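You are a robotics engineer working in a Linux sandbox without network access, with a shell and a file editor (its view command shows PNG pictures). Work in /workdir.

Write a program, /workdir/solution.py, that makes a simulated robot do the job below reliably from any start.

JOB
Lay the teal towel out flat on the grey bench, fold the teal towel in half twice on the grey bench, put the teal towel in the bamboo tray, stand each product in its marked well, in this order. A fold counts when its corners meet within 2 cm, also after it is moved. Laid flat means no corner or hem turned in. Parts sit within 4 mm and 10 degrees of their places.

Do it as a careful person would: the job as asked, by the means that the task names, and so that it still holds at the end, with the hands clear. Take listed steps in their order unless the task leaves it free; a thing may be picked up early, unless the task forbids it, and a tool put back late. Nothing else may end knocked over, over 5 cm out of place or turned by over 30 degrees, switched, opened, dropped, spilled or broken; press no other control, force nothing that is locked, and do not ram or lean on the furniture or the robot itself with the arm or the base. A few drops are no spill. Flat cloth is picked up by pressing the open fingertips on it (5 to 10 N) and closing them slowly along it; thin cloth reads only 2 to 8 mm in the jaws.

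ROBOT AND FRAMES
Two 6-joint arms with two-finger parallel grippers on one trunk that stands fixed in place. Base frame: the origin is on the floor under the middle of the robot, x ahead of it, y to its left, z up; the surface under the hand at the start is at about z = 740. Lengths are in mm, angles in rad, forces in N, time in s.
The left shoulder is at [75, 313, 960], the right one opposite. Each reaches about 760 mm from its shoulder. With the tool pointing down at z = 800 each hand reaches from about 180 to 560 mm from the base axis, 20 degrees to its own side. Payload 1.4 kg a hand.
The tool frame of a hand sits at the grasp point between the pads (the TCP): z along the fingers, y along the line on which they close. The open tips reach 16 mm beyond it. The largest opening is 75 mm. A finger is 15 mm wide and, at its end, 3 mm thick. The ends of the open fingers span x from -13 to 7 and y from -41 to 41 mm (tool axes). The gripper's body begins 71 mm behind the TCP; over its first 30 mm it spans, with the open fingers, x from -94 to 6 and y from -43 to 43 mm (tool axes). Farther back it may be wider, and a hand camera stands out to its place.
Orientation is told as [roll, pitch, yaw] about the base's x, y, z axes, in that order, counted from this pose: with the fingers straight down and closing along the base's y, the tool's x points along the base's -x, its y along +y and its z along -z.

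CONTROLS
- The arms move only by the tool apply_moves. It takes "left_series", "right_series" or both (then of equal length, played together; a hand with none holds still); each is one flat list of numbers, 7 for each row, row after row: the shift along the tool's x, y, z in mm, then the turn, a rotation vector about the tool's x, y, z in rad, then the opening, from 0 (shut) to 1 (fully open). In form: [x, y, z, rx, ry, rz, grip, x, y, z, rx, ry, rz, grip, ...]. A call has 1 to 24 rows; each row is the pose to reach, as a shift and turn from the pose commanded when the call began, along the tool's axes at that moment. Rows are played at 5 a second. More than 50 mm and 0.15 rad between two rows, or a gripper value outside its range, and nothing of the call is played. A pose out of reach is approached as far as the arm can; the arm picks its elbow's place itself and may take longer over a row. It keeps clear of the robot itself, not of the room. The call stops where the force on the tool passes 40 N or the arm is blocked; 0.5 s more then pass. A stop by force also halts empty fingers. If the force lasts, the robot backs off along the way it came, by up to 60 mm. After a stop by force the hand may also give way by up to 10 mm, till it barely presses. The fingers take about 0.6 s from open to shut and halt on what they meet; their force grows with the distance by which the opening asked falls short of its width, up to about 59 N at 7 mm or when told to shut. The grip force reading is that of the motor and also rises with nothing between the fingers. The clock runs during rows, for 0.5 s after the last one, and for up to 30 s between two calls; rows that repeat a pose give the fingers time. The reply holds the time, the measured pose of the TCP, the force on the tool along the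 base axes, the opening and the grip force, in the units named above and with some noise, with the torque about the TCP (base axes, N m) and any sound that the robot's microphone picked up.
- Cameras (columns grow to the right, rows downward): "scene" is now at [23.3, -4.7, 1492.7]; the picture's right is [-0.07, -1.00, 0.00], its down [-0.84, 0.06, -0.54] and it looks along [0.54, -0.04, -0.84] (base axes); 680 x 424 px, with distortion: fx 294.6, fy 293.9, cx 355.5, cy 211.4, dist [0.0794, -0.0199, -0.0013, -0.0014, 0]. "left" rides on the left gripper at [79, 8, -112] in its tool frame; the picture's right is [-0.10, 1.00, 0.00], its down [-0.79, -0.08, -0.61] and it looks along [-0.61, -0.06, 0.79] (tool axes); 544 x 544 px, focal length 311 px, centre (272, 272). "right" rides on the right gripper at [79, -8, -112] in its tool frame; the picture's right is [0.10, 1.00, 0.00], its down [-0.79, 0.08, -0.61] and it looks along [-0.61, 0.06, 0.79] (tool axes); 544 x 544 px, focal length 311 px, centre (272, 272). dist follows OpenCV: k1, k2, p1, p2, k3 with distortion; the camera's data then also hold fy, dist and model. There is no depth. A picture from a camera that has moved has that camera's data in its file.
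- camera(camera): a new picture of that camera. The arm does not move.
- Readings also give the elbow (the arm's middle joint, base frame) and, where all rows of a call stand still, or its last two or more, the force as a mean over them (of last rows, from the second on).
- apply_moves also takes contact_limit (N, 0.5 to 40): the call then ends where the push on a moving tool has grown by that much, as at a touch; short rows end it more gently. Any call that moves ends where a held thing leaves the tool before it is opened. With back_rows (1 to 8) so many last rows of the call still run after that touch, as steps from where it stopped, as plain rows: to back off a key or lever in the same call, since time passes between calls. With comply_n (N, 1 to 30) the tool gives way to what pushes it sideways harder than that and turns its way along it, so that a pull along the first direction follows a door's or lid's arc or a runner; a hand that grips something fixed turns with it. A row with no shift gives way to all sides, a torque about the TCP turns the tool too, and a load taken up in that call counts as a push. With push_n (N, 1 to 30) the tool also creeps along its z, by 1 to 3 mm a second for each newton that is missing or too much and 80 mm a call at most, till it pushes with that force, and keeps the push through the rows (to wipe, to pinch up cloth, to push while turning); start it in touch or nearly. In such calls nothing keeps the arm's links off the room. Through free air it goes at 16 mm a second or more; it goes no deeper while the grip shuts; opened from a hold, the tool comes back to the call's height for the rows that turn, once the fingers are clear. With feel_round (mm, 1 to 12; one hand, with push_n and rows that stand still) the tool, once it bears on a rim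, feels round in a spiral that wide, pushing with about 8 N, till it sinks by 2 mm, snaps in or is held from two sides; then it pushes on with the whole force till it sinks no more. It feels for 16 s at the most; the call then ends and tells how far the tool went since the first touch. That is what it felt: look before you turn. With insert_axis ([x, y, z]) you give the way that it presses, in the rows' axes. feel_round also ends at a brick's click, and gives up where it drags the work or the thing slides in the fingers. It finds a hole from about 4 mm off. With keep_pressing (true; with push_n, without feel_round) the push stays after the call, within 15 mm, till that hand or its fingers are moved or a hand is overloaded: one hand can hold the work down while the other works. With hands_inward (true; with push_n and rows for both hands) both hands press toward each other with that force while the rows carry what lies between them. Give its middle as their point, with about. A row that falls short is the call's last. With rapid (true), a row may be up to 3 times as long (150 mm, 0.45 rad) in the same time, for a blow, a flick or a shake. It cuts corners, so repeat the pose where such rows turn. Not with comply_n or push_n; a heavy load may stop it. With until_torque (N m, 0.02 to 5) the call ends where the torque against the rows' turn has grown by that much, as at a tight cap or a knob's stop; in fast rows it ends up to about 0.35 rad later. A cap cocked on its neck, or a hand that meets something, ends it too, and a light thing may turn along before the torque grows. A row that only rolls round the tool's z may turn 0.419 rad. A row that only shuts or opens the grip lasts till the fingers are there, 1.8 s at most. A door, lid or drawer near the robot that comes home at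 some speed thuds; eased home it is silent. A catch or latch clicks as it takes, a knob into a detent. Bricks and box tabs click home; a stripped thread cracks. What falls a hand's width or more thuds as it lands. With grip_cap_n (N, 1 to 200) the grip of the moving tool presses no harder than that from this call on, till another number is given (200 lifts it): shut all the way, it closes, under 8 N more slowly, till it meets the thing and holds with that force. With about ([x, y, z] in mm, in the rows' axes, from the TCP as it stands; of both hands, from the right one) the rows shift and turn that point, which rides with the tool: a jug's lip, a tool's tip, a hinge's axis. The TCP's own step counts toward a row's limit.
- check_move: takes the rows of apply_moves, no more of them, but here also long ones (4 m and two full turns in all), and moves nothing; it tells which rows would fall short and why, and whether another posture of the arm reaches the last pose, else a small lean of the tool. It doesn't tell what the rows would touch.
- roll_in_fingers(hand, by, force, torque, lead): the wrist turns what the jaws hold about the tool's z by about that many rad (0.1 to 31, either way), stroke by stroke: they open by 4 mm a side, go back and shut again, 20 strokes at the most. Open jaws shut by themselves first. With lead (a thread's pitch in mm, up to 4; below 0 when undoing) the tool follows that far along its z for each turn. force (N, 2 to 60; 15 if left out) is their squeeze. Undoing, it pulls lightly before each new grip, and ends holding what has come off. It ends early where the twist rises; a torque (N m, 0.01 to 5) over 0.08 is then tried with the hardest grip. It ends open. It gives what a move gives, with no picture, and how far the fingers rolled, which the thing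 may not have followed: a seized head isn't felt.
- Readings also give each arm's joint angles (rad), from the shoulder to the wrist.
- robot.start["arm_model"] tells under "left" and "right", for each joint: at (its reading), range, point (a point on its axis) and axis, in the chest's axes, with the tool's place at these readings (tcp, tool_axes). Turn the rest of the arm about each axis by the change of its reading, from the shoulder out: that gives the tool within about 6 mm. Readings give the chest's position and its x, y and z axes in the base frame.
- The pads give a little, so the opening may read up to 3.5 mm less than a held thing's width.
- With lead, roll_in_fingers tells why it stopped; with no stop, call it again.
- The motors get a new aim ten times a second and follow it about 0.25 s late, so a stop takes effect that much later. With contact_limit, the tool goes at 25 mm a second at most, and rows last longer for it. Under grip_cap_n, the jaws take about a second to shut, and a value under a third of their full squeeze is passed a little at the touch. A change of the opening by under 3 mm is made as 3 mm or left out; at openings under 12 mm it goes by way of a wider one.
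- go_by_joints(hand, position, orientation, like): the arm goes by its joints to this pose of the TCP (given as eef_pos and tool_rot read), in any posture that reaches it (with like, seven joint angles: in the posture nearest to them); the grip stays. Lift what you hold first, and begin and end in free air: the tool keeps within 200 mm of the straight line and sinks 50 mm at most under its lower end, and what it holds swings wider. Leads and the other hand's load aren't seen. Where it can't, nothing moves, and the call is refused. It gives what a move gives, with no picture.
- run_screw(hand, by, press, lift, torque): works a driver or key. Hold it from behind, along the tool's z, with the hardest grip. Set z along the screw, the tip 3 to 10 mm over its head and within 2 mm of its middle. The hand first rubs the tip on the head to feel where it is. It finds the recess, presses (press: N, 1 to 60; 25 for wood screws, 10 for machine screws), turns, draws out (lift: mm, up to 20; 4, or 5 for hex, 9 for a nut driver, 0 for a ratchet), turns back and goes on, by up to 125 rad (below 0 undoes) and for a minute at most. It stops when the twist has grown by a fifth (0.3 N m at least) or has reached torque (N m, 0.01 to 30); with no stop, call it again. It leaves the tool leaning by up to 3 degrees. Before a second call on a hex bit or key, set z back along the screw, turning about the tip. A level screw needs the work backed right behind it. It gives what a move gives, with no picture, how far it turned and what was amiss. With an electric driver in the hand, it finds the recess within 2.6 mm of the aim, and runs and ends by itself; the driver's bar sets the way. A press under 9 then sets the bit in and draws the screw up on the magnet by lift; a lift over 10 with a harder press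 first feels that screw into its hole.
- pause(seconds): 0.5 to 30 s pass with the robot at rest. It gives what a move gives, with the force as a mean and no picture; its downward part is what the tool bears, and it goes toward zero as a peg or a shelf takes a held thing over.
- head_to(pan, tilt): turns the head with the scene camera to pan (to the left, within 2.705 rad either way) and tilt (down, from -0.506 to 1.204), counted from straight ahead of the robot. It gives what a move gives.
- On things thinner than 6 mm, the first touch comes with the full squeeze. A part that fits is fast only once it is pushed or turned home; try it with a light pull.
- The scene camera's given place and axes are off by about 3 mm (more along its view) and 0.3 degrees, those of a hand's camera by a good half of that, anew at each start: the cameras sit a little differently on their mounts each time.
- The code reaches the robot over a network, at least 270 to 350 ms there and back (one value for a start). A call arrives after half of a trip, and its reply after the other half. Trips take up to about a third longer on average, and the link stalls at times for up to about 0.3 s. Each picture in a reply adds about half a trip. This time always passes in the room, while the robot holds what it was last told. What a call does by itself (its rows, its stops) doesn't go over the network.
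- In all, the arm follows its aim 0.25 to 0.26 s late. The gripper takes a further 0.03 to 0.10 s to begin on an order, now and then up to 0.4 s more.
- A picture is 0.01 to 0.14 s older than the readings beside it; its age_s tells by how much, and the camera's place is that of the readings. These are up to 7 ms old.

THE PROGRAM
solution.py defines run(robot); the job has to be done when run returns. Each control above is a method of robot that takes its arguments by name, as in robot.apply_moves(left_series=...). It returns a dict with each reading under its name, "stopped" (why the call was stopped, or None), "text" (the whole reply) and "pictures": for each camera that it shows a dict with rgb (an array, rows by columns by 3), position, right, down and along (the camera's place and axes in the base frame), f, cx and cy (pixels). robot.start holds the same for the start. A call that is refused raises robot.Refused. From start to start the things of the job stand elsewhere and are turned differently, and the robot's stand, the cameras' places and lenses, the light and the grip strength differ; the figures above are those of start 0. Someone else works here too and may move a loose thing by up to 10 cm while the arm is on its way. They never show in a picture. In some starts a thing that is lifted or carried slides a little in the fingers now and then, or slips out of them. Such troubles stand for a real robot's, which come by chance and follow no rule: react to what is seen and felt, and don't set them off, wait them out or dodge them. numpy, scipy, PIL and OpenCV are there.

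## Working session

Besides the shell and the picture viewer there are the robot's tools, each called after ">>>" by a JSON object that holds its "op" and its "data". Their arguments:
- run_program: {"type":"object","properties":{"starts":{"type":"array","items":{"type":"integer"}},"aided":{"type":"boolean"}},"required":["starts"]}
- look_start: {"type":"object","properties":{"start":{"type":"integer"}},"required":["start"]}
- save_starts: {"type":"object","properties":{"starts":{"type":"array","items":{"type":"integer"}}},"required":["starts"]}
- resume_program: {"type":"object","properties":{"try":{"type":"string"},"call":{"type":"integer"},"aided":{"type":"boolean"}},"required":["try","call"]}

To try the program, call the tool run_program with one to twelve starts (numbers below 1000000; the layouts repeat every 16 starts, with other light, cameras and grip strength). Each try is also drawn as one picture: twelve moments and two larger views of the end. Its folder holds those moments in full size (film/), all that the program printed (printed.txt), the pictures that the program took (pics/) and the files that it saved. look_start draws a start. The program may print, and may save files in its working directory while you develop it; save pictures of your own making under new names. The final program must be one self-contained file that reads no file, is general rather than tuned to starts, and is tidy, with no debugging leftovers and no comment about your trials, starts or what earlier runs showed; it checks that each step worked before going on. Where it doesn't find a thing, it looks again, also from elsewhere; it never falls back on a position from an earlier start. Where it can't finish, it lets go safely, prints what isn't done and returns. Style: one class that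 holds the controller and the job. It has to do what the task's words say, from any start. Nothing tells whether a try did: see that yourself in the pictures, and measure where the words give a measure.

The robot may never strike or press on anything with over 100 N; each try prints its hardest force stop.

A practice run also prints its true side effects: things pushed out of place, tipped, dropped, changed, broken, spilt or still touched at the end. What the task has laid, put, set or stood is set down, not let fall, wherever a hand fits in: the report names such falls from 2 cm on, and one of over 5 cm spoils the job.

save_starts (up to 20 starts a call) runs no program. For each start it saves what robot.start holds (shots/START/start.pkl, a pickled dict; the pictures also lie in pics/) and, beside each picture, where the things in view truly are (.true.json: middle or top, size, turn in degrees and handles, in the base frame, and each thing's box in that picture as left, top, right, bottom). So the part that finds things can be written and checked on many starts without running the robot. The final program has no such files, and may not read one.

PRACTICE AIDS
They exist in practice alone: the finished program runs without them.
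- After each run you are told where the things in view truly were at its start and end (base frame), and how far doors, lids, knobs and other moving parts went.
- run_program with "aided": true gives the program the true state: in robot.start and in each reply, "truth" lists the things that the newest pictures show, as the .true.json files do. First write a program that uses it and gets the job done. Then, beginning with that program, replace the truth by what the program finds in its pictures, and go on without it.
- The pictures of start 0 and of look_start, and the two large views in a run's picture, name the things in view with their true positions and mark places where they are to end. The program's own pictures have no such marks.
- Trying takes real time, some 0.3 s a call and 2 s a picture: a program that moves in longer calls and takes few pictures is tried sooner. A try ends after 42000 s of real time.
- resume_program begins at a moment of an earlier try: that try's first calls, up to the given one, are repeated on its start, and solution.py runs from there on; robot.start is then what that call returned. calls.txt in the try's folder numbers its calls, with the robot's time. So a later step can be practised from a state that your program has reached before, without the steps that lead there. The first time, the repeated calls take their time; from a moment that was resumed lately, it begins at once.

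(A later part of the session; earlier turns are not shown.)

```bash
cd /workdir && cat src/c_see.py src/d_towel.py
```

```text
    # -------------------------------------------------------------- pictures

    def look(self, camera):
        """A new picture, white-balanced on the bench, with the camera's true place."""
        picture = self.robot.camera(camera=camera)["pictures"][camera]
        view = {
            "camera": camera,
            "given": (np.array(picture["position"], float),
                      np.array([picture[axis] for axis in ("right", "down", "along")], float).T),
            "focal": np.array([picture["f"], picture.get("fy", picture["f"])]),
            "centre": np.array([picture["cx"], picture["cy"]]) - 0.5,
            "dist": picture.get("dist", [0] * 5),
            "slack": np.zeros(6),
        }
        rgb = np.asarray(picture["rgb"], "f4")
        clear = np.ones(rgb.shape[:2], "u1")
        if camera in HANDS:
            view["read"] = self.read_pose(camera)
        self.aim_camera(view)
        for hand in HANDS:
            for part in self.arm_parts(hand, hand == camera):
                if hand == camera or ((part - view["eye"]) @ view["axes"][:, 2]).min() > 20:
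                    cv2.fillConvexPoly(clear, cv2.convexHull(project(view, part).astype("i4")), 0)
        view["clear"] = clear.astype("f4")
        pixels = project(view, ground(200, 900, -500, 500, BENCH, 8))
        colours = sample(rgb, pixels)[sample(view["clear"], pixels) > 0.99]
        if len(colours) < 20:
            colours = rgb.reshape(-1, 3)
        darkest = colours.min(1)
        view["rgb"] = rgb / np.median(colours[darkest >= 0.8 * np.percentile(darkest, 95)], 0).clip(20)
        return view

    def overlook(self):
        """A picture of the whole bench with the hands out of the way."""
        self.park()
        return self.look("scene")

    def arm_parts(self, hand, own_view):
        """Points whose convex hulls cover the arm; for its own camera only the gripper."""
        p, R = self.pose(hand)
        half = self.gap(hand) / 2
        parts = [[(x, y, z) for x in (12, -96) for y in (-46, 46) for z in (-66, -130)]]
        for side in (-1, 1):
            parts.append([(x, side * (half + y), 17) for x in (6, -8) for y in (-2, 4)]
                         + [(x, side * (half + y), z) for x in (12, -82) for y in (-2, 27) for z in (-48, -72)])
        parts = [np.array(part) @ R.T + p for part in parts]
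        if not own_view:
            joints = [*arm_joints(hand, p, R)[0][1:5], R @ [-44, 0, -110] + p]
            links = [(*pair, 48) for pair in zip(joints, joints[1:])] + [(joints[3], R @ [92, 0, -115] + p, 24)]
            ball = unit(np.indices((3, 3, 3)).reshape(3, -1).T - 1.0)
            parts += [np.r_[a + radius * ball, b + radius * ball] for a, b, radius in links]
        return parts

    def aim_camera(self, view):
        """Set the view's eye and axes from its given place and the calibration, and for a hand its true pose."""
        eye, axes = view["given"]
        camera = view["camera"]
        mount = self.mounts[camera]
        if camera in HANDS:
            p, R = view["read"]
            true_p, true_R = self.true_pose(camera, p, R)
            eye, axes = true_p + true_R @ R.T @ (eye - p), true_R @ R.T @ axes
        view["eye"] = eye + axes @ mount[:3] + view["slack"][:3]
        view["axes"] = turn(view["slack"][3:]) @ axes @ turn(mount[3:])
        if camera in HANDS:
            twist = turn(view["slack"][3:])
            view["tool"] = eye + view["slack"][:3] + twist @ (true_p - eye), twist @ true_R

    # -------------------------------------------------------------- fitting edge models to pictures

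    def trace(self, view, spots, across, span, contrast=None):
        """Search span pixels to each side of these spots for an edge with the given contrast, or with any. Gives
        the edges' pixels, their strengths (0 where there is none), and where the spot is in plain view."""
        step = max(0.5, span / 20)
        offsets = np.arange(-span - 3 * step, span + 3.1 * step, step)
        pixels = spots[:, None] + offsets[:, None] * across[:, None]
        if ("light", step) not in view:
            view["light", step] = cv2.GaussianBlur(view["rgb"] ** 2, (0, 0), 1.4 * step)
        light = sample(view["light", step], pixels)
        clear = sample(view["clear"], pixels) > 0.99
        rise = (light[:, 4:] - light[:, :-4]) * (clear[:, 4:] & clear[:, :-4])[..., None]
        if contrast is None:
            weight = 0.7 / (light[:, 5:-1] + light[:, 1:-5] + 0.03)
            steps = [np.linalg.norm(weight * part, axis=2) for part in (rise[:, :-2], rise[:, 1:-1], rise[:, 2:])]
        else:
            steps = [(contrast[:, None] * part).sum(2) for part in (rise[:, :-2], rise[:, 1:-1], rise[:, 2:])]
        before, peak, after = steps
        offsets, rows = offsets[3:-3], np.arange(len(spots))
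        strong = (peak >= before) & (peak > after) & (peak > 0.05) & (before > 0) & (after > 0)
        best = (strong * np.minimum(peak, 0.6 if contrast is None else 0.3) * (1 - 0.5 * (offsets / span) ** 2)).argmax(1)
        before, peak, after = before[rows, best], peak[rows, best], after[rows, best]
        shift = offsets[best] + step / 2 * (before - after) / np.minimum(before - 2 * peak + after, -1e-6)
        visible = clear[:, len(offsets) // 2 + 3]
        return spots + shift[:, None] * across, peak * (strong[rows, best] & visible), visible

    def match_edges(self, view, name, span):
        """Search for a thing's expected edges; gives points, pixels and directions, and how many are in view."""
        candidates, normals, contrast, coarse = EDGES[name]
        if view["camera"] == "scene":
            span = min(span, 4)
        pose = self.things[name]
        candidates, normals = placed(pose, candidates), placed((0, 0, pose[2]), normals)
        spots = project(view, candidates)
        along = project(view, candidates[:, 0] + 0.1 * np.cross(UP, normals)) - spots[:, 0]
        across = unit(along[:, ::-1] * [1, -1])
        across *= np.sign(((project(view, candidates[:, 0] + 0.1 * normals) - spots[:, 0]) * across).sum(1))[:, None]
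        outermost = np.arange(len(spots)), (spots * across[:, None]).sum(2).argmax(1)
        pixels, strength, visible = self.trace(view, spots[outermost], across, span, contrast)
        visible &= coarse | (span <= 8)
        if name == "bench" and view["camera"] == "scene":
            visible &= normals[:, 0] > -0.5  # the robot's own deck hides the near edge
        found = visible & (strength > 0)
        return candidates[outermost][found], pixels[found], across[found], visible.sum()

    def fit(self, views, names, spans, calibrate=(), still=False, slack=1.0):
        """Fit the named things' edges to the views, by moving the things (unless they are still), each view's
        camera within its slack, and the cameras to calibrate. Gives each view's share of edges that match."""
        hands = [hand for hand in HANDS if hand in calibrate]
        blocks = {name: (self.things[name], np.array([30, 30, 10]) * (1e-5 if still else 1)) for name in names}
        for i, view in enumerate(views):
            blocks[i] = view["slack"], slack * np.repeat([1, 0.003], 3)
        for camera in calibrate:
            blocks["mount", camera] = self.mounts[camera], np.repeat([1.2, 0.002] if camera in HANDS else [2, 0.003], 3)
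        for hand in hands:
            blocks["joints", hand] = self.errors[hand], [0.02, 0.05, 0.06, 0.07, 0.04, 0.04] + [0.015] * 4
        ends = np.cumsum([len(values) for values, _ in blocks.values()])
        columns = {key: slice(end - len(blocks[key][0]), end) for key, end in zip(blocks, ends)}
        prior = np.diag(1 / np.concatenate([sigma for _, sigma in blocks.values()]) ** 2)
        for hand in hands:  # the joints' errors mostly cancel out at the fingertips
            p = np.array([400, 300 * SIDE[hand], 780])
            pivots, axes, shares, _ = arm_joints(hand, p, facing())
            shift = np.cross(axes, p - pivots).T @ shares / 5
            prior[columns["joints", hand], columns["joints", hand]] += shift.T @ shift
        counts = np.zeros((len(views), len(names), 2))
        for span in spans:
            matches = {(i, name): self.match_edges(view, name, span) for i, view in enumerate(views) for name in names}
            for _ in range(3):
                system = prior.copy()
                slope = prior @ np.concatenate([values * (key not in names) for key, (values, _) in blocks.items()])
                steps = {name: self.things[name].copy() for name in names}
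                for (i, name), (points, pixels, across, visible) in matches.items():
                    error, rows = self.edge_errors(views[i], i, name, points, pixels, across, calibrate)
                    jacobian = np.zeros((len(error), len(prior)))
                    for key, part in rows.items():
                        jacobian[:, columns[key]] = part
                    weight = (1 + (error / (0.3 * span)) ** 2) ** -2 / (0.6 * span) ** 2
                    system += jacobian.T @ (jacobian * weight[:, None])
                    slope += jacobian.T @ (weight * error)
                    counts[i, names.index(name)] = (abs(error) < 1).sum(), visible
                change = np.linalg.solve(system, -slope)
                for key, (values, _) in blocks.items():
                    values += change[columns[key]]
                for view in views:
                    self.aim_camera(view)
                for (i, name), (points, *rest) in matches.items():
                    matches[i, name] = placed(self.things[name], relative(steps[name], points)), *rest
        return counts[..., 0].sum(1) / np.maximum(counts[..., 1].sum(1), 40)

    def lock_on(self, view, names):
        """A first guess at an arm's errors: of several tries, the one whose edges fit its picture best."""
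        hand, best = view["camera"], (-1, None)
        for pitch in np.radians([0, -3, 3]):
            for side in np.radians([0, -2.5, 2.5]):
                self.errors[hand][:] = np.r_[-0.45 * side, 0.7 * pitch, -0.9 * pitch, 1.2 * pitch, side, np.zeros(5)]
                self.mounts[hand][:] = view["slack"][:] = 0
                self.aim_camera(view)
                share = self.fit([view], names, (24, 14, 8, 5, 3), [hand], still=True)[0]
                if share > best[0]:
                    best = share, self.errors[hand].copy()
        self.errors[hand][:] = best[1]
        self.mounts[hand][:] = view["slack"][:] = 0
        self.aim_camera(view)
        return best[0]

    def edge_errors(self, view, index, name, points, pixels, across, calibrate):
        """How far the points lie from their edges, in pixels, and how that changes with each block of unknowns."""
        error, *nudged = (((project(view, points + d) - pixels) * across).sum(1)
                          for d in np.vstack([np.zeros(3), 0.01 * np.eye(3)]))
        push = (np.array(nudged) - error).T / 0.01
        twist = np.cross(points - view["eye"], push)
        spin = np.radians(np.cross(points - at_height(self.things[name], 0), push)[:, 2])
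        rows = {name: np.c_[push[:, :2], spin], index: -np.c_[push, twist]}
        camera = view["camera"]
        if camera in calibrate:
            rows["mount", camera] = -np.c_[push @ view["axes"], twist @ view["axes"]]
            if camera in HANDS:
                pivots, axes, shares, _ = arm_joints(camera, *view["read"])
                rows["joints", camera] = -(np.cross(points[:, None] - pivots, push[:, None]) * axes).sum(2) @ shares
        return error, rows

    # -------------------------------------------------------------- finding the furniture

    def find_bench(self, view):
        """The bench's pose, from its far edge and its two side edges."""
        grid = ground(450, 1400, -1000, 1000, BENCH, 4)
        grey = sample(view["rgb"], project(view, grid)).min(2) > 0.5
        grey = cv2.morphologyEx(grey.astype("u1"), cv2.MORPH_OPEN, np.ones((9, 9)))
        outline = max(cv2.findContours(grey, cv2.RETR_EXTERNAL, cv2.CHAIN_APPROX_NONE)[0], key=cv2.contourArea)[:, 0]
        outline = grid[outline[:, 1], outline[:, 0]]
        best = (0, None)
        for yaw in np.arange(-20, 20.5, 0.5):
            x, y, _ = placed((0, 0, -yaw), outline).T
            xs, ys = np.arange(400, 800, 4), np.arange(-300, 300, 4)
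            far = (abs(x - 425 - xs[:, None]) < 8).sum(1)
            sides = (abs(abs(y - ys[:, None]) - 595) < 8).sum(1)
            if far.max() + sides.max() > best[0]:
                centre = placed((0, 0, yaw), [xs[far.argmax()], ys[sides.argmax()], 0])
                best = far.max() + sides.max(), np.array([centre[0], centre[1], yaw])
        return best[1]

    def find_wooden(self, view, name):
        """The pose of the tray or the caddy that fits a level view of the bench best, near the last one if any."""
        scale = 0.4

        def detail(rgb):
            log = np.log(rgb.astype("f4") + 0.06)
            layers = np.dstack([log.mean(2), 1.5 * (log[..., 0] - log[..., 1]), 1.5 * (log[..., 2] - log[..., 1])])
            wide = 12 if name == "caddy" else 30
            return cv2.GaussianBlur(layers, (0, 0), 2 * scale) - cv2.GaussianBlur(layers, (0, 0), wide * scale)

        size = 270 if name == "caddy" else 370
        window = (100, 1000, -750, 650)
        if name in self.things:
            window = self.things[name][[0, 0, 1, 1]] + np.array([-1, 1, -1, 1]) * (size / 2 + 115)
        grid = ground(*window, CADDY_TOP, 1 / scale)
        level = detail(sample(view["rgb"], project(view, grid), 0.8))
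        patch = ground(-size / 2, size / 2, -size / 2, size / 2, 0, 1 / scale)
        best = (-1, None)
        for yaw in range(0, 360 if name == "caddy" else 90, 5):
            x, y, _ = np.moveaxis(placed((0, 0, -yaw), patch), -1, 0)
            model = np.full(patch.shape, 0.9)
            model[(abs(x) < 100) & (abs(y) < 65) if name == "caddy" else np.maximum(abs(x), abs(y)) < 120] = WOOD
            for well_x, well_y, radius, colour in WELLS.values() if name == "caddy" else ():
                model[np.hypot(x - well_x, y - well_y) < radius] = WOOD / 2
                model[(abs(x - well_x) < 25.5) & (abs(y - label_row(well_y)) < 6)] = colour
            _, score, _, (column, row) = cv2.minMaxLoc(cv2.matchTemplate(level, detail(model), cv2.TM_CCORR_NORMED))
            if score > best[0]:
                best = score, np.array([*(grid[row, column, :2] + size / 2), yaw], float)
        return best[1]

    # -------------------------------------------------------------- calibrating

    def viewpoint(self, hand, target, distance, yaw=0, tilt=20, roll=0):
        """A pose from which the hand's camera sees the target clear of the fingers; yaw counts from the arm."""
        R = facing(bearing(target - arm_base(hand)) + yaw, tilt, roll)
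        return target - R @ (distance * np.array([-0.22, 0, 0.975]) + [79, 8 * SIDE[hand], -112]), R

    def survey(self, names=("tray", "caddy")):
        """Find the tray or the caddy in the scene camera's picture, if need be with the head turned aside."""
        def fits(name):
            return name in self.things and self.fit([view], [name], (4, 4, 2))[0] > 0.45

        pan, tilt = self.head
        known = {name: pose.copy() for name, pose in self.things.items()}
        for aside in (0, 0.3, -0.3):
            if aside:
                self.reading = self.robot.head_to(pan=pan + aside, tilt=tilt)
            view = self.overlook()
            if "bench" not in self.things:
                known["bench"] = self.things["bench"] = self.find_bench(view)
            for name in names:
                if not fits(name):
                    self.things[name] = self.find_wooden(view, name)
            missing = [name for name in names if not fits(name)]
            if not missing:
                break
            self.things = {name: pose.copy() for name, pose in known.items()}
        if aside:
            self.reading = self.robot.head_to(pan=pan, tilt=tilt)
        if missing:
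            raise Unfinished(f"the {missing[0]} isn't to be seen")
        return view

    def calibrate(self):
        """Measure both arms' errors and the cameras' mounts from a few pictures of the furniture."""
        views = [self.survey()]
        self.fit(views, FURNITURE, (4, 4, 2))
        targets = {"left": at_height(self.things["caddy"], 760), "right": at_height(self.things["tray"], 760)}
        angles = {"left": [(340, 0, 35, 0), (280, -60, 20, 30), (280, 60, 20, -30)],
                  "right": [(330, 0, 10, 0), (300, 80, 10, -20), (320, -40, 20, 20)]}
        for i in range(3):
            self.travel({hand: self.viewpoint(hand, targets[hand], *angles[hand][i]) for hand in HANDS})
            for hand in HANDS:
                views.append(self.look(hand))
                if i == 0:
                    self.lock_on(views[-1], FURNITURE)
        return self.fit(views, FURNITURE, (14, 8, 5, 3, 2, 2), HANDS + ("scene",))

    # -------------------------------------------------------------- seeing the towel

    def towel_outline(self, view, z=CLOTH - 1, folded=False):
        """The towel's outline at height z, anticlockwise in steps of 1 mm, and which of it is in plain view."""
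        light = cv2.GaussianBlur(view["rgb"], (0, 0), 0.7) ** 2
        grid = ground(160, 900, -680, 520, z, 1.0)
        pixels = project(view, grid)
        red, green, blue = np.moveaxis(sample(light, pixels), -1, 0)
        clear = sample(view["clear"], pixels) > 0.99
        teal, sheen = ((green > ratio * red + 0.01) & (blue > 0.53 * green) & (blue < 1.4 * green) & clear
                       for ratio in (1.75, 1.2 if folded else 1.75))
        teal = cv2.morphologyEx(teal.astype("u1"), cv2.MORPH_OPEN, np.ones((3, 3)))
        teal = cv2.morphologyEx(teal, cv2.MORPH_CLOSE, np.ones((41, 41))) & sheen  # cloth seen aslant looks pale
        outlines = cv2.findContours(teal, cv2.RETR_EXTERNAL, cv2.CHAIN_APPROX_NONE)[0]
        if not outlines or max(map(cv2.contourArea, outlines)) < 400:
            return None, None
        cells = max(outlines, key=cv2.contourArea)[::-1, 0]
        plain = cv2.erode(clear.astype("u1"), np.ones((7, 7)))[cells[:, 1], cells[:, 0]]
        points = gaussian_filter1d(grid[cells[:, 1], cells[:, 0]], 1.5, axis=0, mode="wrap")
        run = np.r_[0, np.linalg.norm(np.diff(points, axis=0), axis=1).cumsum()]
        steps = np.arange(0, run[-1])
        return np.array([np.interp(steps, run, column) for column in points.T]).T, np.interp(steps, run, plain) > 0.5

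    def towel_corners(self, view, z=CLOTH - 1, folded=False):
        """The outline's corners as (point, inward bearing, merit), the most like a free corner of the towel first."""
        outline, plain = self.towel_outline(view, z, folded)
        if outline is None:
            return []
        ahead, behind = (unit(np.roll(outline, n, 0) - outline) for n in (-18, 18))
        bend = np.degrees(np.arctan2(np.cross(ahead, behind)[:, 2], (ahead * behind).sum(1))) % 360
        corners = []
        for i in np.flatnonzero((bend == minimum_filter1d(bend, 25, mode="wrap")) & (bend < 140)):
            sides, lengths = [], []
            for way in (1, -1):
                index = (i + way * np.arange(5, 70)) % len(outline)
                seen = outline[index[:np.r_[plain[index], False].argmin()]]
                if len(seen) >= 10:
                    middle = seen[:20].mean(0)
                    along = np.linalg.svd(seen[:20] - middle)[2][0]
                    along *= np.sign(along @ (middle - outline[i]))
                    sides.append((middle, along))
                    lengths.append(np.r_[abs(np.cross(along, seen - middle)[:, 2]) < 3, False].argmin())
            if len(sides) == 2:
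                (a, u), (b, v) = sides
                angle = (bearing(v) - bearing(u)) % 360
                point = a + u * np.cross(b - a, v)[2] / np.cross(u, v)[2] if 30 < angle < 150 else outline[i]
                blunt = np.linalg.norm(outline - point, axis=1).min()
                merit = min(lengths) / 2 - 0.7 * max(0, abs(angle - 90) - 8) - 5 * max(0, blunt - 3)
                corners.append((point if blunt < 8 else outline[i], bearing(u) + angle / 2, merit))
        return sorted(corners, key=lambda corner: -corner[2])

    def towel_quad(self, view, layers=1):
        """The outline's four outermost points (near right, far right, far left, near left), the lengths of the
        sides that start at them, and the outline's share of the open towel's area."""
        outline, _ = self.towel_outline(view, BENCH + 4 * min(layers, 3))
        if outline is None:
            raise Unfinished("the towel isn't to be seen")
        angle = squared(cv2.minAreaRect(outline[:, :2].astype("f4"))[2])
        quad = np.array([outline[(outline @ heading(angle + a)).argmax()] for a in (-135, -45, 45, 135)])
        sides = np.linalg.norm(quad - np.roll(quad, -1, 0), axis=1)
        return quad, sides, cv2.contourArea(outline[:, :2].astype("f4")) / TOWEL ** 2

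    def towel_end(self, view, near, outward, across, height):
        """Where the towel's side, seen from beside it, ends in the outward direction; None if not near the point.
        The end is measured in a plane that faces the camera, so that its height matters little."""
        outline, plain = self.towel_outline(view, BENCH + 2, True)
        if outline is None:
            return None
        axes, origin = np.array([outward, across, UP]), at_height(near, BENCH)
        points, eye = (outline - origin) @ axes.T, axes @ (view["eye"] - origin)
        end = 0
        for window in (70, 32):
            side = points[abs(points[:, 0] - end + window) < window / 2, 1].min(initial=99)
            sight = np.array([0, side - eye[1], height - eye[2]])
            profile = eye + (points - eye) * ((sight @ sight) / ((points - eye) @ sight))[:, None]
            reach = np.where(np.hypot(profile[:, 1] - side, profile[:, 2] - height) < 16, profile[:, 0], -999)
            end = reach.max()
        return near + end * outward + side * across if np.hypot(end, side) < 60 and plain[reach.argmax()] else None

    def corner_spread(self, view, quad, index):
        """How far apart the layers' corners look at one corner of the folded towel, from a view straight down on it:
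        the widest distance among the outline's corners there and the corner of the top layer."""
        grid = ground(-100, 35, -100, 35, 0, 0.5)
        points = quad[index] + grid[..., :2] @ unit(quad[index] - quad[[index - 1, index - 3]])
        log = cv2.GaussianBlur(np.log(sample(view["rgb"], project(view, points)) + 0.03), (0, 0), 1.3)
        red, green, blue = np.moveaxis(log, -1, 0)
        teal = (green - red > 0.12) & (green - blue < 0.4) & (green - blue > -0.25)
        teal = cv2.morphologyEx(teal.astype("u1"), cv2.MORPH_OPEN, np.ones((3, 3)))
        if not teal[60:130, 60:130].any():
            return np.inf
        gx, gy = (cv2.Sobel(green - cv2.GaussianBlur(green, (0, 0), 3), -1, i, 1 - i) for i in (1, 0))
        lines = np.linalg.norm(cv2.GaussianBlur(np.dstack([gx * gx - gy * gy, 2 * gx * gy]), (0, 0), 2), axis=2)
        plain = cv2.distanceTransform(teal & (lines < 9 * np.median(lines[teal > 0])), cv2.DIST_L2, 5) > 8.5
        faces, pieces = (cv2.connectedComponents(mask.astype("u1"))[1] for mask in (plain, teal))
        top, whole = (grid[labels == np.bincount(labels[60:130, 60:130].ravel(), minlength=2)[1:].argmax() + 1]
                      for labels in (faces, pieces))
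        if not len(top):
            return np.inf
        ends = np.array([whole[(whole @ heading(angle)).argmax()] for angle in range(-5, 96, 5)])
        sharp = (np.linalg.norm(ends[2:] - ends[:-2], axis=1) < 4) & (ends[1:-1].min(1) > -50)
        corners = np.r_[ends[1:-1][sharp], [top[(top @ heading(45)).argmax()] + (5.5, 3.5, 0)]]
        return np.linalg.norm(corners[:, None] - corners, axis=2).max()
```

```bash
cd /workdir && cat src/e_cloth.py
```

```text
    # -------------------------------------------------------------- handling the towel

    def wooden(self, view):
        """Points on the wooden things near the robot: the tray, and the board that the goods stand on."""
        grid = ground(200, 565, -500, 450, BENCH + 8, 2)
        red, _, blue = np.moveaxis(sample(view["rgb"], project(view, grid)), -1, 0)
        return grid[cv2.morphologyEx((red > 1.5 * blue + 0.1).astype("u1"), cv2.MORPH_OPEN, np.ones((3, 3))) > 0]

    def find_lane(self, view):
        """The middle of the free strip of bench between the tray and the goods."""
        right = placed(self.things["tray"], [(x, y, 0) for x in (-120, 120) for y in (-120, 120)])[:, 1].max()
        left = min((y for _, y, _ in self.wooden(view) if y > right + 100), default=450)
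        margin = min(175, (left - right) / 2)
        return np.clip(-60, right + margin, left - margin)

    def free_spot(self, point):
        """Whether the fingers can pinch at a point and keep clear of the tray's rim, the caddy and the goods."""
        tray, caddy = (abs(relative(self.things[name], point)[:2]) for name in ("tray", "caddy"))
        return abs(tray.max() - 120) > 32 and (caddy - (100, 65)).max() > 32 and point[1] < self.lane + 165

    def pinch_pose(self, hand, point, yaw):
        """The tool's orientation for a pinch at a point, as upright as there is room for; None if there is none."""
        def room(tilt):
            poses = [by_tips(point + lift * UP, facing(yaw, tilt)) for lift in (-10, 70)]
            return min(min(self.room(hand, *pose), self.apart({hand: pose}) / 2) for pose in poses)

        best = max(range(-30, 41, 10), key=lambda tilt: min(room(tilt), 10) - abs(tilt) / 10)
        return facing(yaw, best) if room(best) > 2 else None

    def press(self, spots, opening, depth=14):
        """Set the fingertips down on the cloth, each hand at its (point, rotation), and press with some 8 N."""
        self.move({hand: [by_tips(p + 14 * UP, R)] for hand, (p, R) in spots.items()}, opening=opening)
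        self.move({hand: [by_tips(p + at_height(p - self.tips(hand), -depth), R)] for hand, (p, R) in spots.items()},
                  step=8)

    def pinch(self, spots, opening, depth=14, sweeps=None):
        """Press the open fingers on the cloth and close them slowly along it. With a sweep (direction, roll) the
        leading finger stays where it is, and the hand rolls on so that the other one keeps down on the bench."""
        self.press(spots, opening, depth)
        pressed = {hand: self.aim(hand) for hand in spots}

        def row(hand, index, gap):
            p, R = pressed[hand]
            direction, roll = sweeps[hand] if sweeps else (np.zeros(3), 0)
            closed = (opening - max(gap, 6)) / 2
            share = min(1, (opening / max(gap, 6) - 1) / (opening / 20 - 1))
            tips = p + TIP * R[:, 2] + closed * direction - 0.6 * (index % 2) * UP
            return *by_tips(tips, leaning(R, bearing(direction), share * roll)), gap

        for _ in range(4):
            if self.play({hand: [row(hand, i, gap) for i, gap in enumerate(
                    [*np.linspace(self.opening[hand], min(13, self.opening[hand]), 13)[1:], 0, 0])] for hand in spots}):
                break
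            self.opening.update({hand: self.gap(hand) * (self.gap(hand) > 13) for hand in spots})
            self.move({hand: [row(hand, 0, self.gap(hand))[:2]] for hand in spots}, step=8)

    def holds(self, hand):
        return self.opening[hand] == 0 and self.gap(hand) > 0.5

    def set_opening(self, hands, opening):
        self.play({hand: [(*self.aim(hand), opening)] for hand in hands})

    def rise(self, hands, by=50):
        """Lift the hands, also where a first call ends because the fingers turn out to be empty."""
        tops = [{hand: (self.tips(hand) + by * UP, self.aim(hand)[1]) for hand in hands}]
        return self.carry(tops, step=25, rest=0) or self.carry(tops, step=25, rest=0)

    def drape(self, stations, **options):
        """Carry the cloth through stations. Tells whether the hands got there and still hold it."""
        return self.carry(stations, **options) and all(self.holds(hand) for hand in stations[0])

    def let_go(self, hands=HANDS, opening=45):
        self.set_opening(hands, opening)
        self.rise(hands, 60)
        self.park(hands)

    def take_corner(self, hand, corner, grips):
        """Pinch a corner, seen as (point, inward bearing, merit), and lift it a little. Gives the twist of the grip
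        that held, or None."""
        point, inward, merit = corner
        for inset, aside, twist, opening in grips:
            def spot():
                place = point + inset * heading(inward) - aside * SIDE[hand] * heading(inward + 90)
                return place, self.pinch_pose(hand, place, inward + twist * SIDE[hand])

            place, R = spot()
            if R is None:
                continue
            if self.pose(hand)[0][2] < 830:
                self.move({hand: [by_tips(place + 75 * UP, R)]}, opening=OPEN)
            elif not self.travel({hand: by_tips(place + 75 * UP, R)}, opening=OPEN):
                return None
            near = [c for c in self.towel_corners(self.look(hand), point[2])
                    if np.linalg.norm(c[0] - point) < 25 and abs(wrapped(c[1] - inward)) < 30]
            if near:
                point, inward, _ = near[0]
            elif merit > 10:
                return None
            place, better = spot()
            self.pinch({hand: (place, R if better is None else better)}, opening)
            self.rise([hand], 45)
            if self.holds(hand):
                return twist
        return None

    def trail(self):
        """Draw the towel out over the lane by the right hand, so that it fans out from there. Except for the first
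        time it hangs from the hand before, each time turned and let down differently. Tells if it is still held."""
        lane = self.lane * heading(90)
        way = [(lane + (300, -110, 845), facing(38)), (lane + (305, -169, 795), facing(60, 25))]
        if self.trails:
            down = [(480, -25, 940, 25), (420, -130, 835, 10)]
            if self.trails % 3 == 0:
                down = [(400, 45, 940, 20), (305, -30, 835, 5)]
            way = [(at_height(self.tips("right"), 940), self.aim("right")[1])]
            R = facing(self.trails * 53 % 130 - 35)
            for *place, lean in [(450, 10, 1040, 40), (505, 65, 1130, 50), (500, 60, 1050, 42), *down,
                                 (300, -150, 775, 0)]:
                way.append((lane + place, leaning(R, bearing(lane + place - arm_base("right")), lean)))
        self.trails += 1
        return self.drape([{"right": spot} for spot in way], step=30)

    def next_corner(self, corners, least):
        """Of these corners the one that looks most like the other end of a hem that leads to the right hand, if it
        scores enough."""
        def score(corner):
            hem = (self.tips("right") - corner[0])[:2]
            return (corner[2] - 0.8 * abs(abs(wrapped(corner[1] - bearing(hem))) - 39)
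                    - 0.4 * max(0, abs(np.linalg.norm(hem) - 235) - 15))

        return max((corner for corner in corners if score(corner) > least), key=score, default=None)

    def pinchable(self, view):
        """The towel's corners that lie clear of other things."""
        return [corner for corner in self.towel_corners(view) if self.free_spot(corner[0] + 26 * heading(corner[1]))]

    def spread(self, first, stacked=False):
        """Take the towel by this corner, trail it till the next corner lies free, and hang it out by the two. Tells
        whether the towel was taken up at all."""
        flip = 180 * (abs(wrapped(first[1] - 35)) > 100)
        grips = [(17, 0, flip, 36), (24, 0, flip, 42), (33, 0, flip, 50), (40, 0, flip, 62)]
        twists = {"right": flip if stacked and self.take_top("right", first, flip)
                  else self.take_corner("right", first, grips[not self.trails:])}
        self.robot.held(first)
        for tries in range(6 * self.holds("right")):
            if not self.trail():
                break
            corners = self.pinchable(self.look("scene"))
            second = self.next_corner(corners, -6 - 3 * tries)
            self.robot.hung(second)
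            if second:
                flip = 180 * (abs(wrapped(second[1] + 35)) > 100)
                grips = [(30, 12, 45, 44), (30, 12, 45, 48), (33, 0, 0, 54)] if not flip else [(26, 0, 180, 44)] * 2
                twists["left"] = self.take_corner("left", second, grips)
                self.robot.held(second)
                span = np.clip(np.linalg.norm(self.tips("left") - self.tips("right")) - 6, 210, 290)
                if twists["left"] is not None and self.hang_out(twists, span):
                    return True
                self.let_go(["left"])
            elif any(merit > 22 for _, _, merit in corners) and (tries > 2 or first[2] < 10 or self.gap("right") > 6):
                break
        self.give_up()
        return twists["right"] is not None

    def give_up(self):
        """Lay what the hands hold of the towel down in the lane."""
        self.lay_down([{hand: (np.array([300, self.lane + 115 * SIDE[hand], 752]), self.aim(hand)[1])
                        for hand in HANDS if self.holds(hand)}])

    def take_top(self, hand, corner, twist):
        """Pinch only the top layer at a corner of the folded towel. Tells whether the hand holds it."""
        opening = 38 if corner[0][2] > BENCH + 18 else 41
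        for _ in range(5):
            self.take_corner(hand, corner, [(42, 0, twist, opening)])
            self.robot.top(hand, opening)
            gap = self.gap(hand) * self.holds(hand)
            if 2.5 < gap < 5.8:
                return True
            if gap:
                self.shift([hand], -36 * UP, step=12)
                self.set_opening([hand], opening + 6)
                self.rise([hand], 36)
            opening += 5 if gap < 4 else -7
        return False

    def unfold(self, quad, layers):
        """Open a towel that isn't folded well: take the two corners that lie uppermost, and hang it out by them."""
        ahead = bearing(quad[1] + quad[2] - quad[0] - quad[3])
        if layers == 2:
            held = self.take_top("right", (at_height(quad[0], BENCH + 10), ahead + 45, 0), 45)
        else:
            aside = at_height(quad[:2].mean(0), BENCH + 75), leaning(facing(ahead), 90, 28)
            held = (self.take_top("right", (at_height(quad[3], BENCH + 20), ahead - 45, 0), -45)
                    and self.drape([{"right": aside}], step=20))
        if not (held and self.take_top("left", (at_height(quad[3], BENCH + 5 + 2.5 * layers), ahead - 45, 0), 45)
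                and self.hang_out(dict.fromkeys(HANDS, 45), 245)):
            self.give_up()

    def hang_out(self, twists, span, far=False):
        """Lift the towel by the two corners that the hands hold till it hangs free, and lay it down with them near
        the robot or far from it. The way down starts at a shallow slope, so that the lower hem trails and isn't
        tucked under. Tells whether the grips held."""
        way = [(325, 865, 10), (470, 1045, 35), (590, 1050, 55), (520, 1000, 45), (300, 775, 10), (268, 749, -5)]
        if far:
            way = [(450, 850, 0), (330, 1045, 0), (212, 1050, -10), (285, 1000, -5), (505, 775, 0), (525, 751, 0)]
        turns = {hand: leaning(facing((0.45 * wrapped(2 * twists[hand]) - 51) * side), -90 * side, 14 * (not far))
                 for hand, side in SIDE.items()}
        stations = [{hand: (np.array([x, self.lane + 5 + span / 2 * SIDE[hand], z]), leaning(turns[hand], 0, lean))
                     for hand in HANDS} for x, z, lean in way]
        middle = sum(self.tips(hand) + stations[0][hand][0] for hand in HANDS) / 4
        half = unit(unit(self.tips("left") - self.tips("right")) + heading(90)) * span / 2
        turning = {hand: (middle + side * half, halfway(self.aim(hand)[1], turns[hand])) for hand, side in SIDE.items()}
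        self.carry([turning, *stations[:3]], step=30, rest=5)
        if self.holds("right") and not self.holds("left"):
            return False
        self.lay_down(stations[3:])
        self.hung_far = far
        return True

    def lay_down(self, stations):
        """Lay the hanging towel down along stations, also if one hand has lost it, and let go."""
        if stations[0] and not self.carry(stations, step=20):
            self.carry(stations[len(stations) > 1:], step=20)
        self.let_go()

    def free_hems(self, view):
        """The hems that lie free, each as its right and its left end as seen from outside. The surest come first,
        and those that lie opposite the one by which the towel last hung."""
        outline, hems = self.towel_outline(view)[0], []
        for right, left in permutations(self.towel_corners(view), 2):
            hem = left[0] - right[0]
            askew = abs(wrapped(bearing(hem) - np.array([right[1], left[1]]) - (45, 135))).max()
            bulge = np.cross(unit(hem), outline - right[0])[:, 2].max()
            flaws = 0.5 * askew + 0.4 * max(0, abs(np.linalg.norm(hem) - 305) - 15) + 0.5 * max(0, bulge - 10)
            doubt, (ahead, across, _) = flaws - min(right[2], left[2]), unit(hem)
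            if doubt < 15:
                hems.append((doubt + 6 * abs(ahead) + across * (-12 if self.hung_far else 12), right[0], left[0]))
        return [ends for _, *ends in sorted(hems, key=lambda hem: hem[0])]

    def hem_grip(self, hand, end, along, inwards, far):
        """How a hand can take the end of a hem: a grip, its twist, and how far along the hem there is room for it."""
        turned = not far and abs(wrapped(bearing(inwards) - bearing(end - arm_base(hand)))) > 85
        grip, twist = ((end, inwards, along), 45) if turned else ((end, along, inwards), -45)
        for by in range(0, 71, 10):
            point = np.maximum(end + 22 * along + (by + 22) * inwards, (NEAREST, -np.inf, 0))
            poses = (self.eased(hand, point, facing(bearing(grip[2]), tilt)) for tilt in (0, -25))
            if self.free_spot(point) and any(self.room(hand, *pose) > 2 for pose in poses):
                return grip, twist, by * inwards
        return None

    def redrape(self, right, left):
        """Take a hem by its two ends, and hang the towel out by it. Tells whether the hem could be taken."""
        along = np.cross(unit(left - right), UP)
        for far in [False, True] if abs(along[0]) < 0.3 else [along[0] < 0]:
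            ends = dict(zip(HANDS, (right, left) if far else (left, right)))
            ways = [self.hem_grip(hand, end, along, unit(left + right - 2 * end), far) for hand, end in ends.items()]
            if all(ways):
                break
        else:
            return False
        grips, twists, shifts = (dict(zip(HANDS, column)) for column in zip(*ways))
        if self.take_edge(grips, 1, shifts) is None:
            self.let_go()
            return False
        self.robot.p('DRAPE', bearing(along), twists, [np.linalg.norm(s) for s in shifts.values()], far)
        if not self.hang_out(twists, TOWEL - 46 - sum(map(np.linalg.norm, shifts.values())), far):
            self.give_up()
        return True

    def smooth(self, quad):
        """Draw the two near corners towards the robot and apart, with the shut fingers pressing on them."""
        spots = {hand: (corner + 28 * unit(quad.mean(0) - corner), SMOOTHING[hand])
                 for hand, corner in (("right", quad[0]), ("left", quad[3]))}
        if self.travel({hand: by_tips(p + 50 * UP, R) for hand, (p, R) in spots.items()}, opening=0):
            self.press(spots, 0, 12)
            self.move({hand: [by_tips((232, self.lane + 141 * SIDE[hand], CLOTH - 13), SMOOTHING[hand])]
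                       for hand in HANDS}, step=10)
            self.rise(HANDS, 60)

    def stroke(self, hand, way, R, pin):
        """Stroke the cloth along a way with one hand, while the other holds it down at a (point, rotation)."""
        other = HANDS[hand == "left"]
        poses = self.station({other: (pin[0] + 40 * UP, pin[1]), hand: (way[0] + 30 * UP, R)})
        if self.travel(poses, opening=24):
            self.press({other: (pin[0], self.eased(other, *pin)[1])}, 24, 22)
            self.carry([{hand: (p, R)} for p in way], step=8)
            self.rise(HANDS, 50)

    def stroke_corner(self, quad, index):
        """Stroke the near or the far hem out towards one of its corners, and over it."""
        hand, other = HANDS if index > 1 else HANDS[::-1]
        corner, end = quad[index], quad[3 - index]
        along, inward = unit(end - corner), unit(quad[index ^ 1] - corner)
        way = [np.maximum(at_height(corner + back * along + 10 * inward, CLOTH + z), (232, -np.inf, 0))
               for back, z in ((68, 12), (60, -7), (-8, -7), (-14, 15))]
        self.stroke(hand, way, SMOOTHING[hand], (end + 35 * along + 25 * inward, SMOOTHING[other]))

    def towel_middle(self, view):
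        """The point deepest inside the towel's outline where it can be pinched."""
        outline = self.towel_outline(view)[0]
        spots = ((outline[::40] + outline[::40, None]) / 2).reshape(-1, 3)
        return max(spots, key=lambda spot: cv2.pointPolygonTest(outline[:, :2].astype("f4"), tuple(spot[:2]), True)
                   - 99 * (not self.free_spot(spot)))

    def flatness(self, view):
        """Whether the towel lies open in the lane, with whole sides and sharp corners, and its worst corner."""
        quad, sides, area = self.towel_quad(view)
        corners = self.towel_corners(view)
        marks = np.minimum([max((merit - 8 for point, _, merit in corners if np.linalg.norm(point - end) < 15),
                                default=-20) for end in quad], sides[[3, 1, 1, 3]] - 296)
        in_lane = (abs(quad[[0, 3], :2] - [(220, self.lane - 157), (220, self.lane + 157)]) < 35).all()
        return area > 0.955 and sides.min() > 296 and marks.min() > 0 and in_lane, marks.argmin()

    def lay_flat(self):
        """Get the towel to lie flat in the lane. Gives its corners."""
        touches = lifts = misses = 0
        for _ in range(50):
            view = self.overlook()
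            quad, sides, area = self.towel_quad(view)
            self.robot.p('FLAT', round(area, 3), sides.round(), quad[[0, 3], :2].round().tolist())
            flat, worst = self.flatness(view)
            if flat:
                return quad
            touches += 1
            if area > 0.8 and touches == 1 or area > 0.96 and touches == 3:
                self.smooth(quad)
                continue
            if area > 0.94 and touches == 2:
                self.robot.p('BRUSH', worst)
                self.stroke_corner(quad, worst)
                continue
            touches = 0
            if lifts < 10 * (area - 0.4) and any(self.redrape(*hem) for hem in self.free_hems(view)):
                lifts += 1
            else:
                corners = self.pinchable(view)
                corners.sort(key=lambda corner: abs(wrapped(corner[1] - 10)) / (12 + 9 * self.trails) - corner[2])
                corners = corners[:3] + [(self.towel_middle(view), 30, 0)]
                misses = 0 if self.spread(corners[misses % len(corners)]) else misses + 1
                lifts = 0
        raise Unfinished("the towel won't lie flat")

    def peel(self, along, across):
        """Raise the crease of a stack. The right hand leans back as it goes, so that the layers don't slide."""
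        tips, R = self.tips("right"), facing(bearing(across))
        self.carry([{"right": (tips + ahead * along + lift * UP, leaning(R, bearing(along), lean))}
                    for ahead, lift, lean in ((3, 8, 25), (8, 22, -12))], step=12)

    def take_edge(self, grips, layers, shifts=None):
        """Pinch and raise corners that lie in so many layers; a grip is (corner, along, across), two directions into
        the cloth, and the fingers close along the first. With shifts of the places to pinch, the towel needn't lie
        flat. Gives each hand's way across and its tilt, or None."""
        back, across_by, opening, roll, more_roll, least_tilt, least_gap = PINCHES[layers]
        holding = {}

        def sweep(hand, p, R):
            along = grips[hand][1]
            tips = p + TIP * R[:, 2] + opening / 2 * along
            return along, next((angle for angle in range(more_roll, 0, -2)
                                if self.room(hand, *by_tips(tips, leaning(R, bearing(along), angle))) > 1), 0)

        def spot(hand, height):
            corner, along, across = grips[hand]
            point = at_height(corner + back * along + across_by * across, BENCH + 4.5 * layers)
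            point += shifts[hand] if shifts else 0
            point[0] = max(point[0], NEAREST)
            turns = [leaning(facing(bearing(across), tilt), bearing(along), roll)
                     for tilt in sorted(range(least_tilt, 41, 5), key=abs)]
            return point + height * UP, max(turns, key=lambda R: min(self.room(hand, *by_tips(point, R)), 3))

        if not self.travel(self.station({hand: spot(hand, 60) for hand in grips}), opening=OPEN):
            return None
        for _ in range(3):
            empty = [hand for hand in grips if hand not in holding]
            for hand in empty:
                corner, along, across = grips[hand]
                view = self.look(hand)
                if shifts:
                    corner = next((p for p, _, _ in self.towel_corners(view) if np.linalg.norm(p - corner) < 25), corner)
                elif (corner := self.towel_end(view, corner, -along, across, 4.5 * layers)) is None:
                    return None
                grips[hand] = corner, along, across
            poses = self.station({hand: spot(hand, 0) for hand in grips})
            poses = {hand: poses[hand] for hand in empty}
            self.pinch({hand: (p + TIP * R[:, 2], R) for hand, (p, R) in poses.items()}, opening,
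                       14 + 4 * (layers == 4), {hand: sweep(hand, *pose) for hand, pose in poses.items()})
            taken = {hand: ((self.tips(hand) - grips[hand][0]) @ grips[hand][2],
                            np.degrees(np.arcsin(poses[hand][1][:, 2] @ grips[hand][2]))) for hand in empty}
            if layers == 4:
                self.peel(*grips["right"][1:])
            else:
                self.rise(empty, 28)
            holding.update({hand: taken[hand] for hand in empty if self.holds(hand) and self.gap(hand) > least_gap})
            if len(holding) == len(grips):
                return holding
            empty = [hand for hand in empty if hand not in holding]
            for hand in filter(self.holds, empty):  # too few layers: lay them back
                self.move({hand: [(poses[hand][0] + 4 * UP, poses[hand][1])]}, step=10)
                self.set_opening([hand], opening)
                self.rise([hand], 28)
            self.shift(empty, 30 * UP, opening=OPEN)
            back, opening, roll = back + 2, min(OPEN, opening + 6), roll + 3
        return None

    def fold(self, quad, layers):
        """Fold the far edge onto the near one."""
        along = unit(quad[0] + quad[3] - quad[1] - quad[2])
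        across = {hand: SIDE[hand] * np.cross(UP, along) for hand in HANDS}
        holding = self.take_edge({"right": (quad[1], along, across["right"]),
                                  "left": (quad[2], along, across["left"])}, layers)
        if holding is None:
            return self.let_go()
        if layers == 2: self.robot.p('FOLDGAP')
        x, y, _ = quad[[0, 3]].mean(0)  # the rising hands draw the towel off the robot and to the middle of the lane
        drawn = np.array([max(0, 280 - x), np.clip(self.lane + 8 - y, -18, 18) * (layers == 1), 0])
        ends = {"right": quad[0] + drawn, "left": quad[3] + drawn}
        span = np.linalg.norm(self.tips("left") - self.tips("right"))

        def station(before, height, trail):
            tips = {hand: at_height(ends[hand] - (short + before) * along + (holding[hand][0] + inwards) * across[hand],
                                    BENCH + 7 * layers + height) for hand, (short, inwards, _) in FOLDS[layers].items()}
            strain = max(0, np.linalg.norm(tips["left"] - tips["right"]) - span - 4)
            return {hand: (tips[hand] + strain / 2 * across[hand],
                           leaning(facing(bearing(across[hand]), holding[hand][1]), bearing(-along), trail))
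                    for hand in HANDS}

        # The way down is steep, so that the flap doesn't drag the towel along, and ends with the hem lying flat.
        for way in ([(200, 80, 0), (178, 152, 0), (135, 122, 0), (95, 94, 0), (60, 70, 0)], [(25, 40, 20)],
                    [(11, 22, 35), (0, 9 if layers == 1 else 4, 40)]):
            if not self.drape([station(*place) for place in way], step=12):
                self.carry([station(25, 40, 20), station(0, 12, 30)], step=12)
                break
            seen = {hand: self.towel_end(self.look(hand), ends[hand], along, across[hand], 4.5 * layers)
                    for hand in HANDS}
            moved = {hand: corner - ends[hand] for hand, corner in seen.items() if corner is not None}
            for hand in HANDS:
                ends[hand] = ends[hand] + moved.get(hand, sum(moved.values()))
                if hand in moved: self.robot.p('W', hand, ends[hand], None, (self.tips(hand) - ends[hand]).round(), np.round(holding[hand]))
        lack = {hand: FOLDS[layers][hand][2] - (self.pose(hand)[0] - self.aim(hand)[0])[2] for hand in HANDS}
        if max(lack.values()) > 2:
            self.move({hand: [self.aim(hand, -np.clip(1.2 * lack[hand], 0, 10) * UP)] for hand in HANDS}, step=4)
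        aside = {hand: self.aim(hand)[1][:, 1] * np.sign(self.aim(hand)[1][2, 1]) for hand in HANDS}
        self.play({hand: [(*self.aim(hand, (gap - 5) / 2 * aside[hand]), gap) for gap in (12, 20, 28, 36, 44, 44)]
                   for hand in HANDS})
        self.carry([station(-4, 27, 34), station(-18, 42, 26), station(-18, 90, 10)], step=10)

    def slide(self, middle, goal, angle, via=None):
        """Press the open fingers on the middle of the folded towel, turn it by an angle and slide it to a goal; it
        may do the first of the turn at another point. The hand goes a little farther, as the arm and the cloth give."""
        stops = [middle, goal] if via is None else [middle, via, via, goal]
        stops[-1] = goal + unit(goal - stops[-2]) * min(12, np.linalg.norm(goal - stops[-2]))
        angle += np.clip(angle / 2, -13, 13)
        R = facing(35 - angle / 2)
        if self.travel(self.station({"right": (middle + 45 * UP, R)}), opening=OPEN):
            self.press({"right": (middle, R)}, OPEN, 9)
            z = self.aim("right")[0][2] - TIP
            self.carry([{"right": (at_height(stop, z), turn(np.radians(share * angle) * UP) @ R)}
                        for stop, share in zip(stops[1:], (1,) if via is None else (0, 0.55, 1))], step=12)
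            self.rise(["right"], 60)

    def stroke_stack(self, quad):
        """Hold the stack down where its creases meet and stroke its top layer out towards the loose corners."""
        out, side = unit(quad[3] - quad[2]), unit(quad[3] - quad[0])
        middle = at_height(quad.mean(0), BENCH + 20)
        way = [at_height(middle + ahead * out + aside * side, BENCH + z)
               for ahead, aside, z in ((0, 36, 30), (5, 38, 13), (76, 56, 13), (100, 62, 30))]
        self.stroke("left", way, leaning(facing(-30), bearing(-2 * out - side), 25),
                    (middle - 44 * (out + side), leaning(facing(45), bearing(out + side), 20)))

    def put_in_tray(self, quad):
        """Take the stack by the middle of its second crease, which faces the tray, and draw it over the rim."""
        along, across = unit(quad[3] - quad[0]), unit(quad[1] - quad[0])
        holding = self.take_edge({"right": (quad[0], along, across)}, 4)
        if holding:
            tray = self.things["tray"]
            yaw = squared(tray[2])
            middle = at_height(tray, 0) + (holding["right"][0] - TOWEL / 4) * heading(yaw)
            way = [(at_height(self.tips("right"), 790), leaning(facing(bearing(across)), bearing(along), -12))]
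            way += [(middle + back * heading(yaw + 90) + z * UP, leaning(facing(yaw), yaw + 90, lean))
                    for back, z, lean in ((110, 820, -12), (-35, 805, -12), (-55, 775, -12), (-51, 767, 20))]
            self.drape([{"right": spot} for spot in way], step=12)
        self.let_go(["right"], 55)
```

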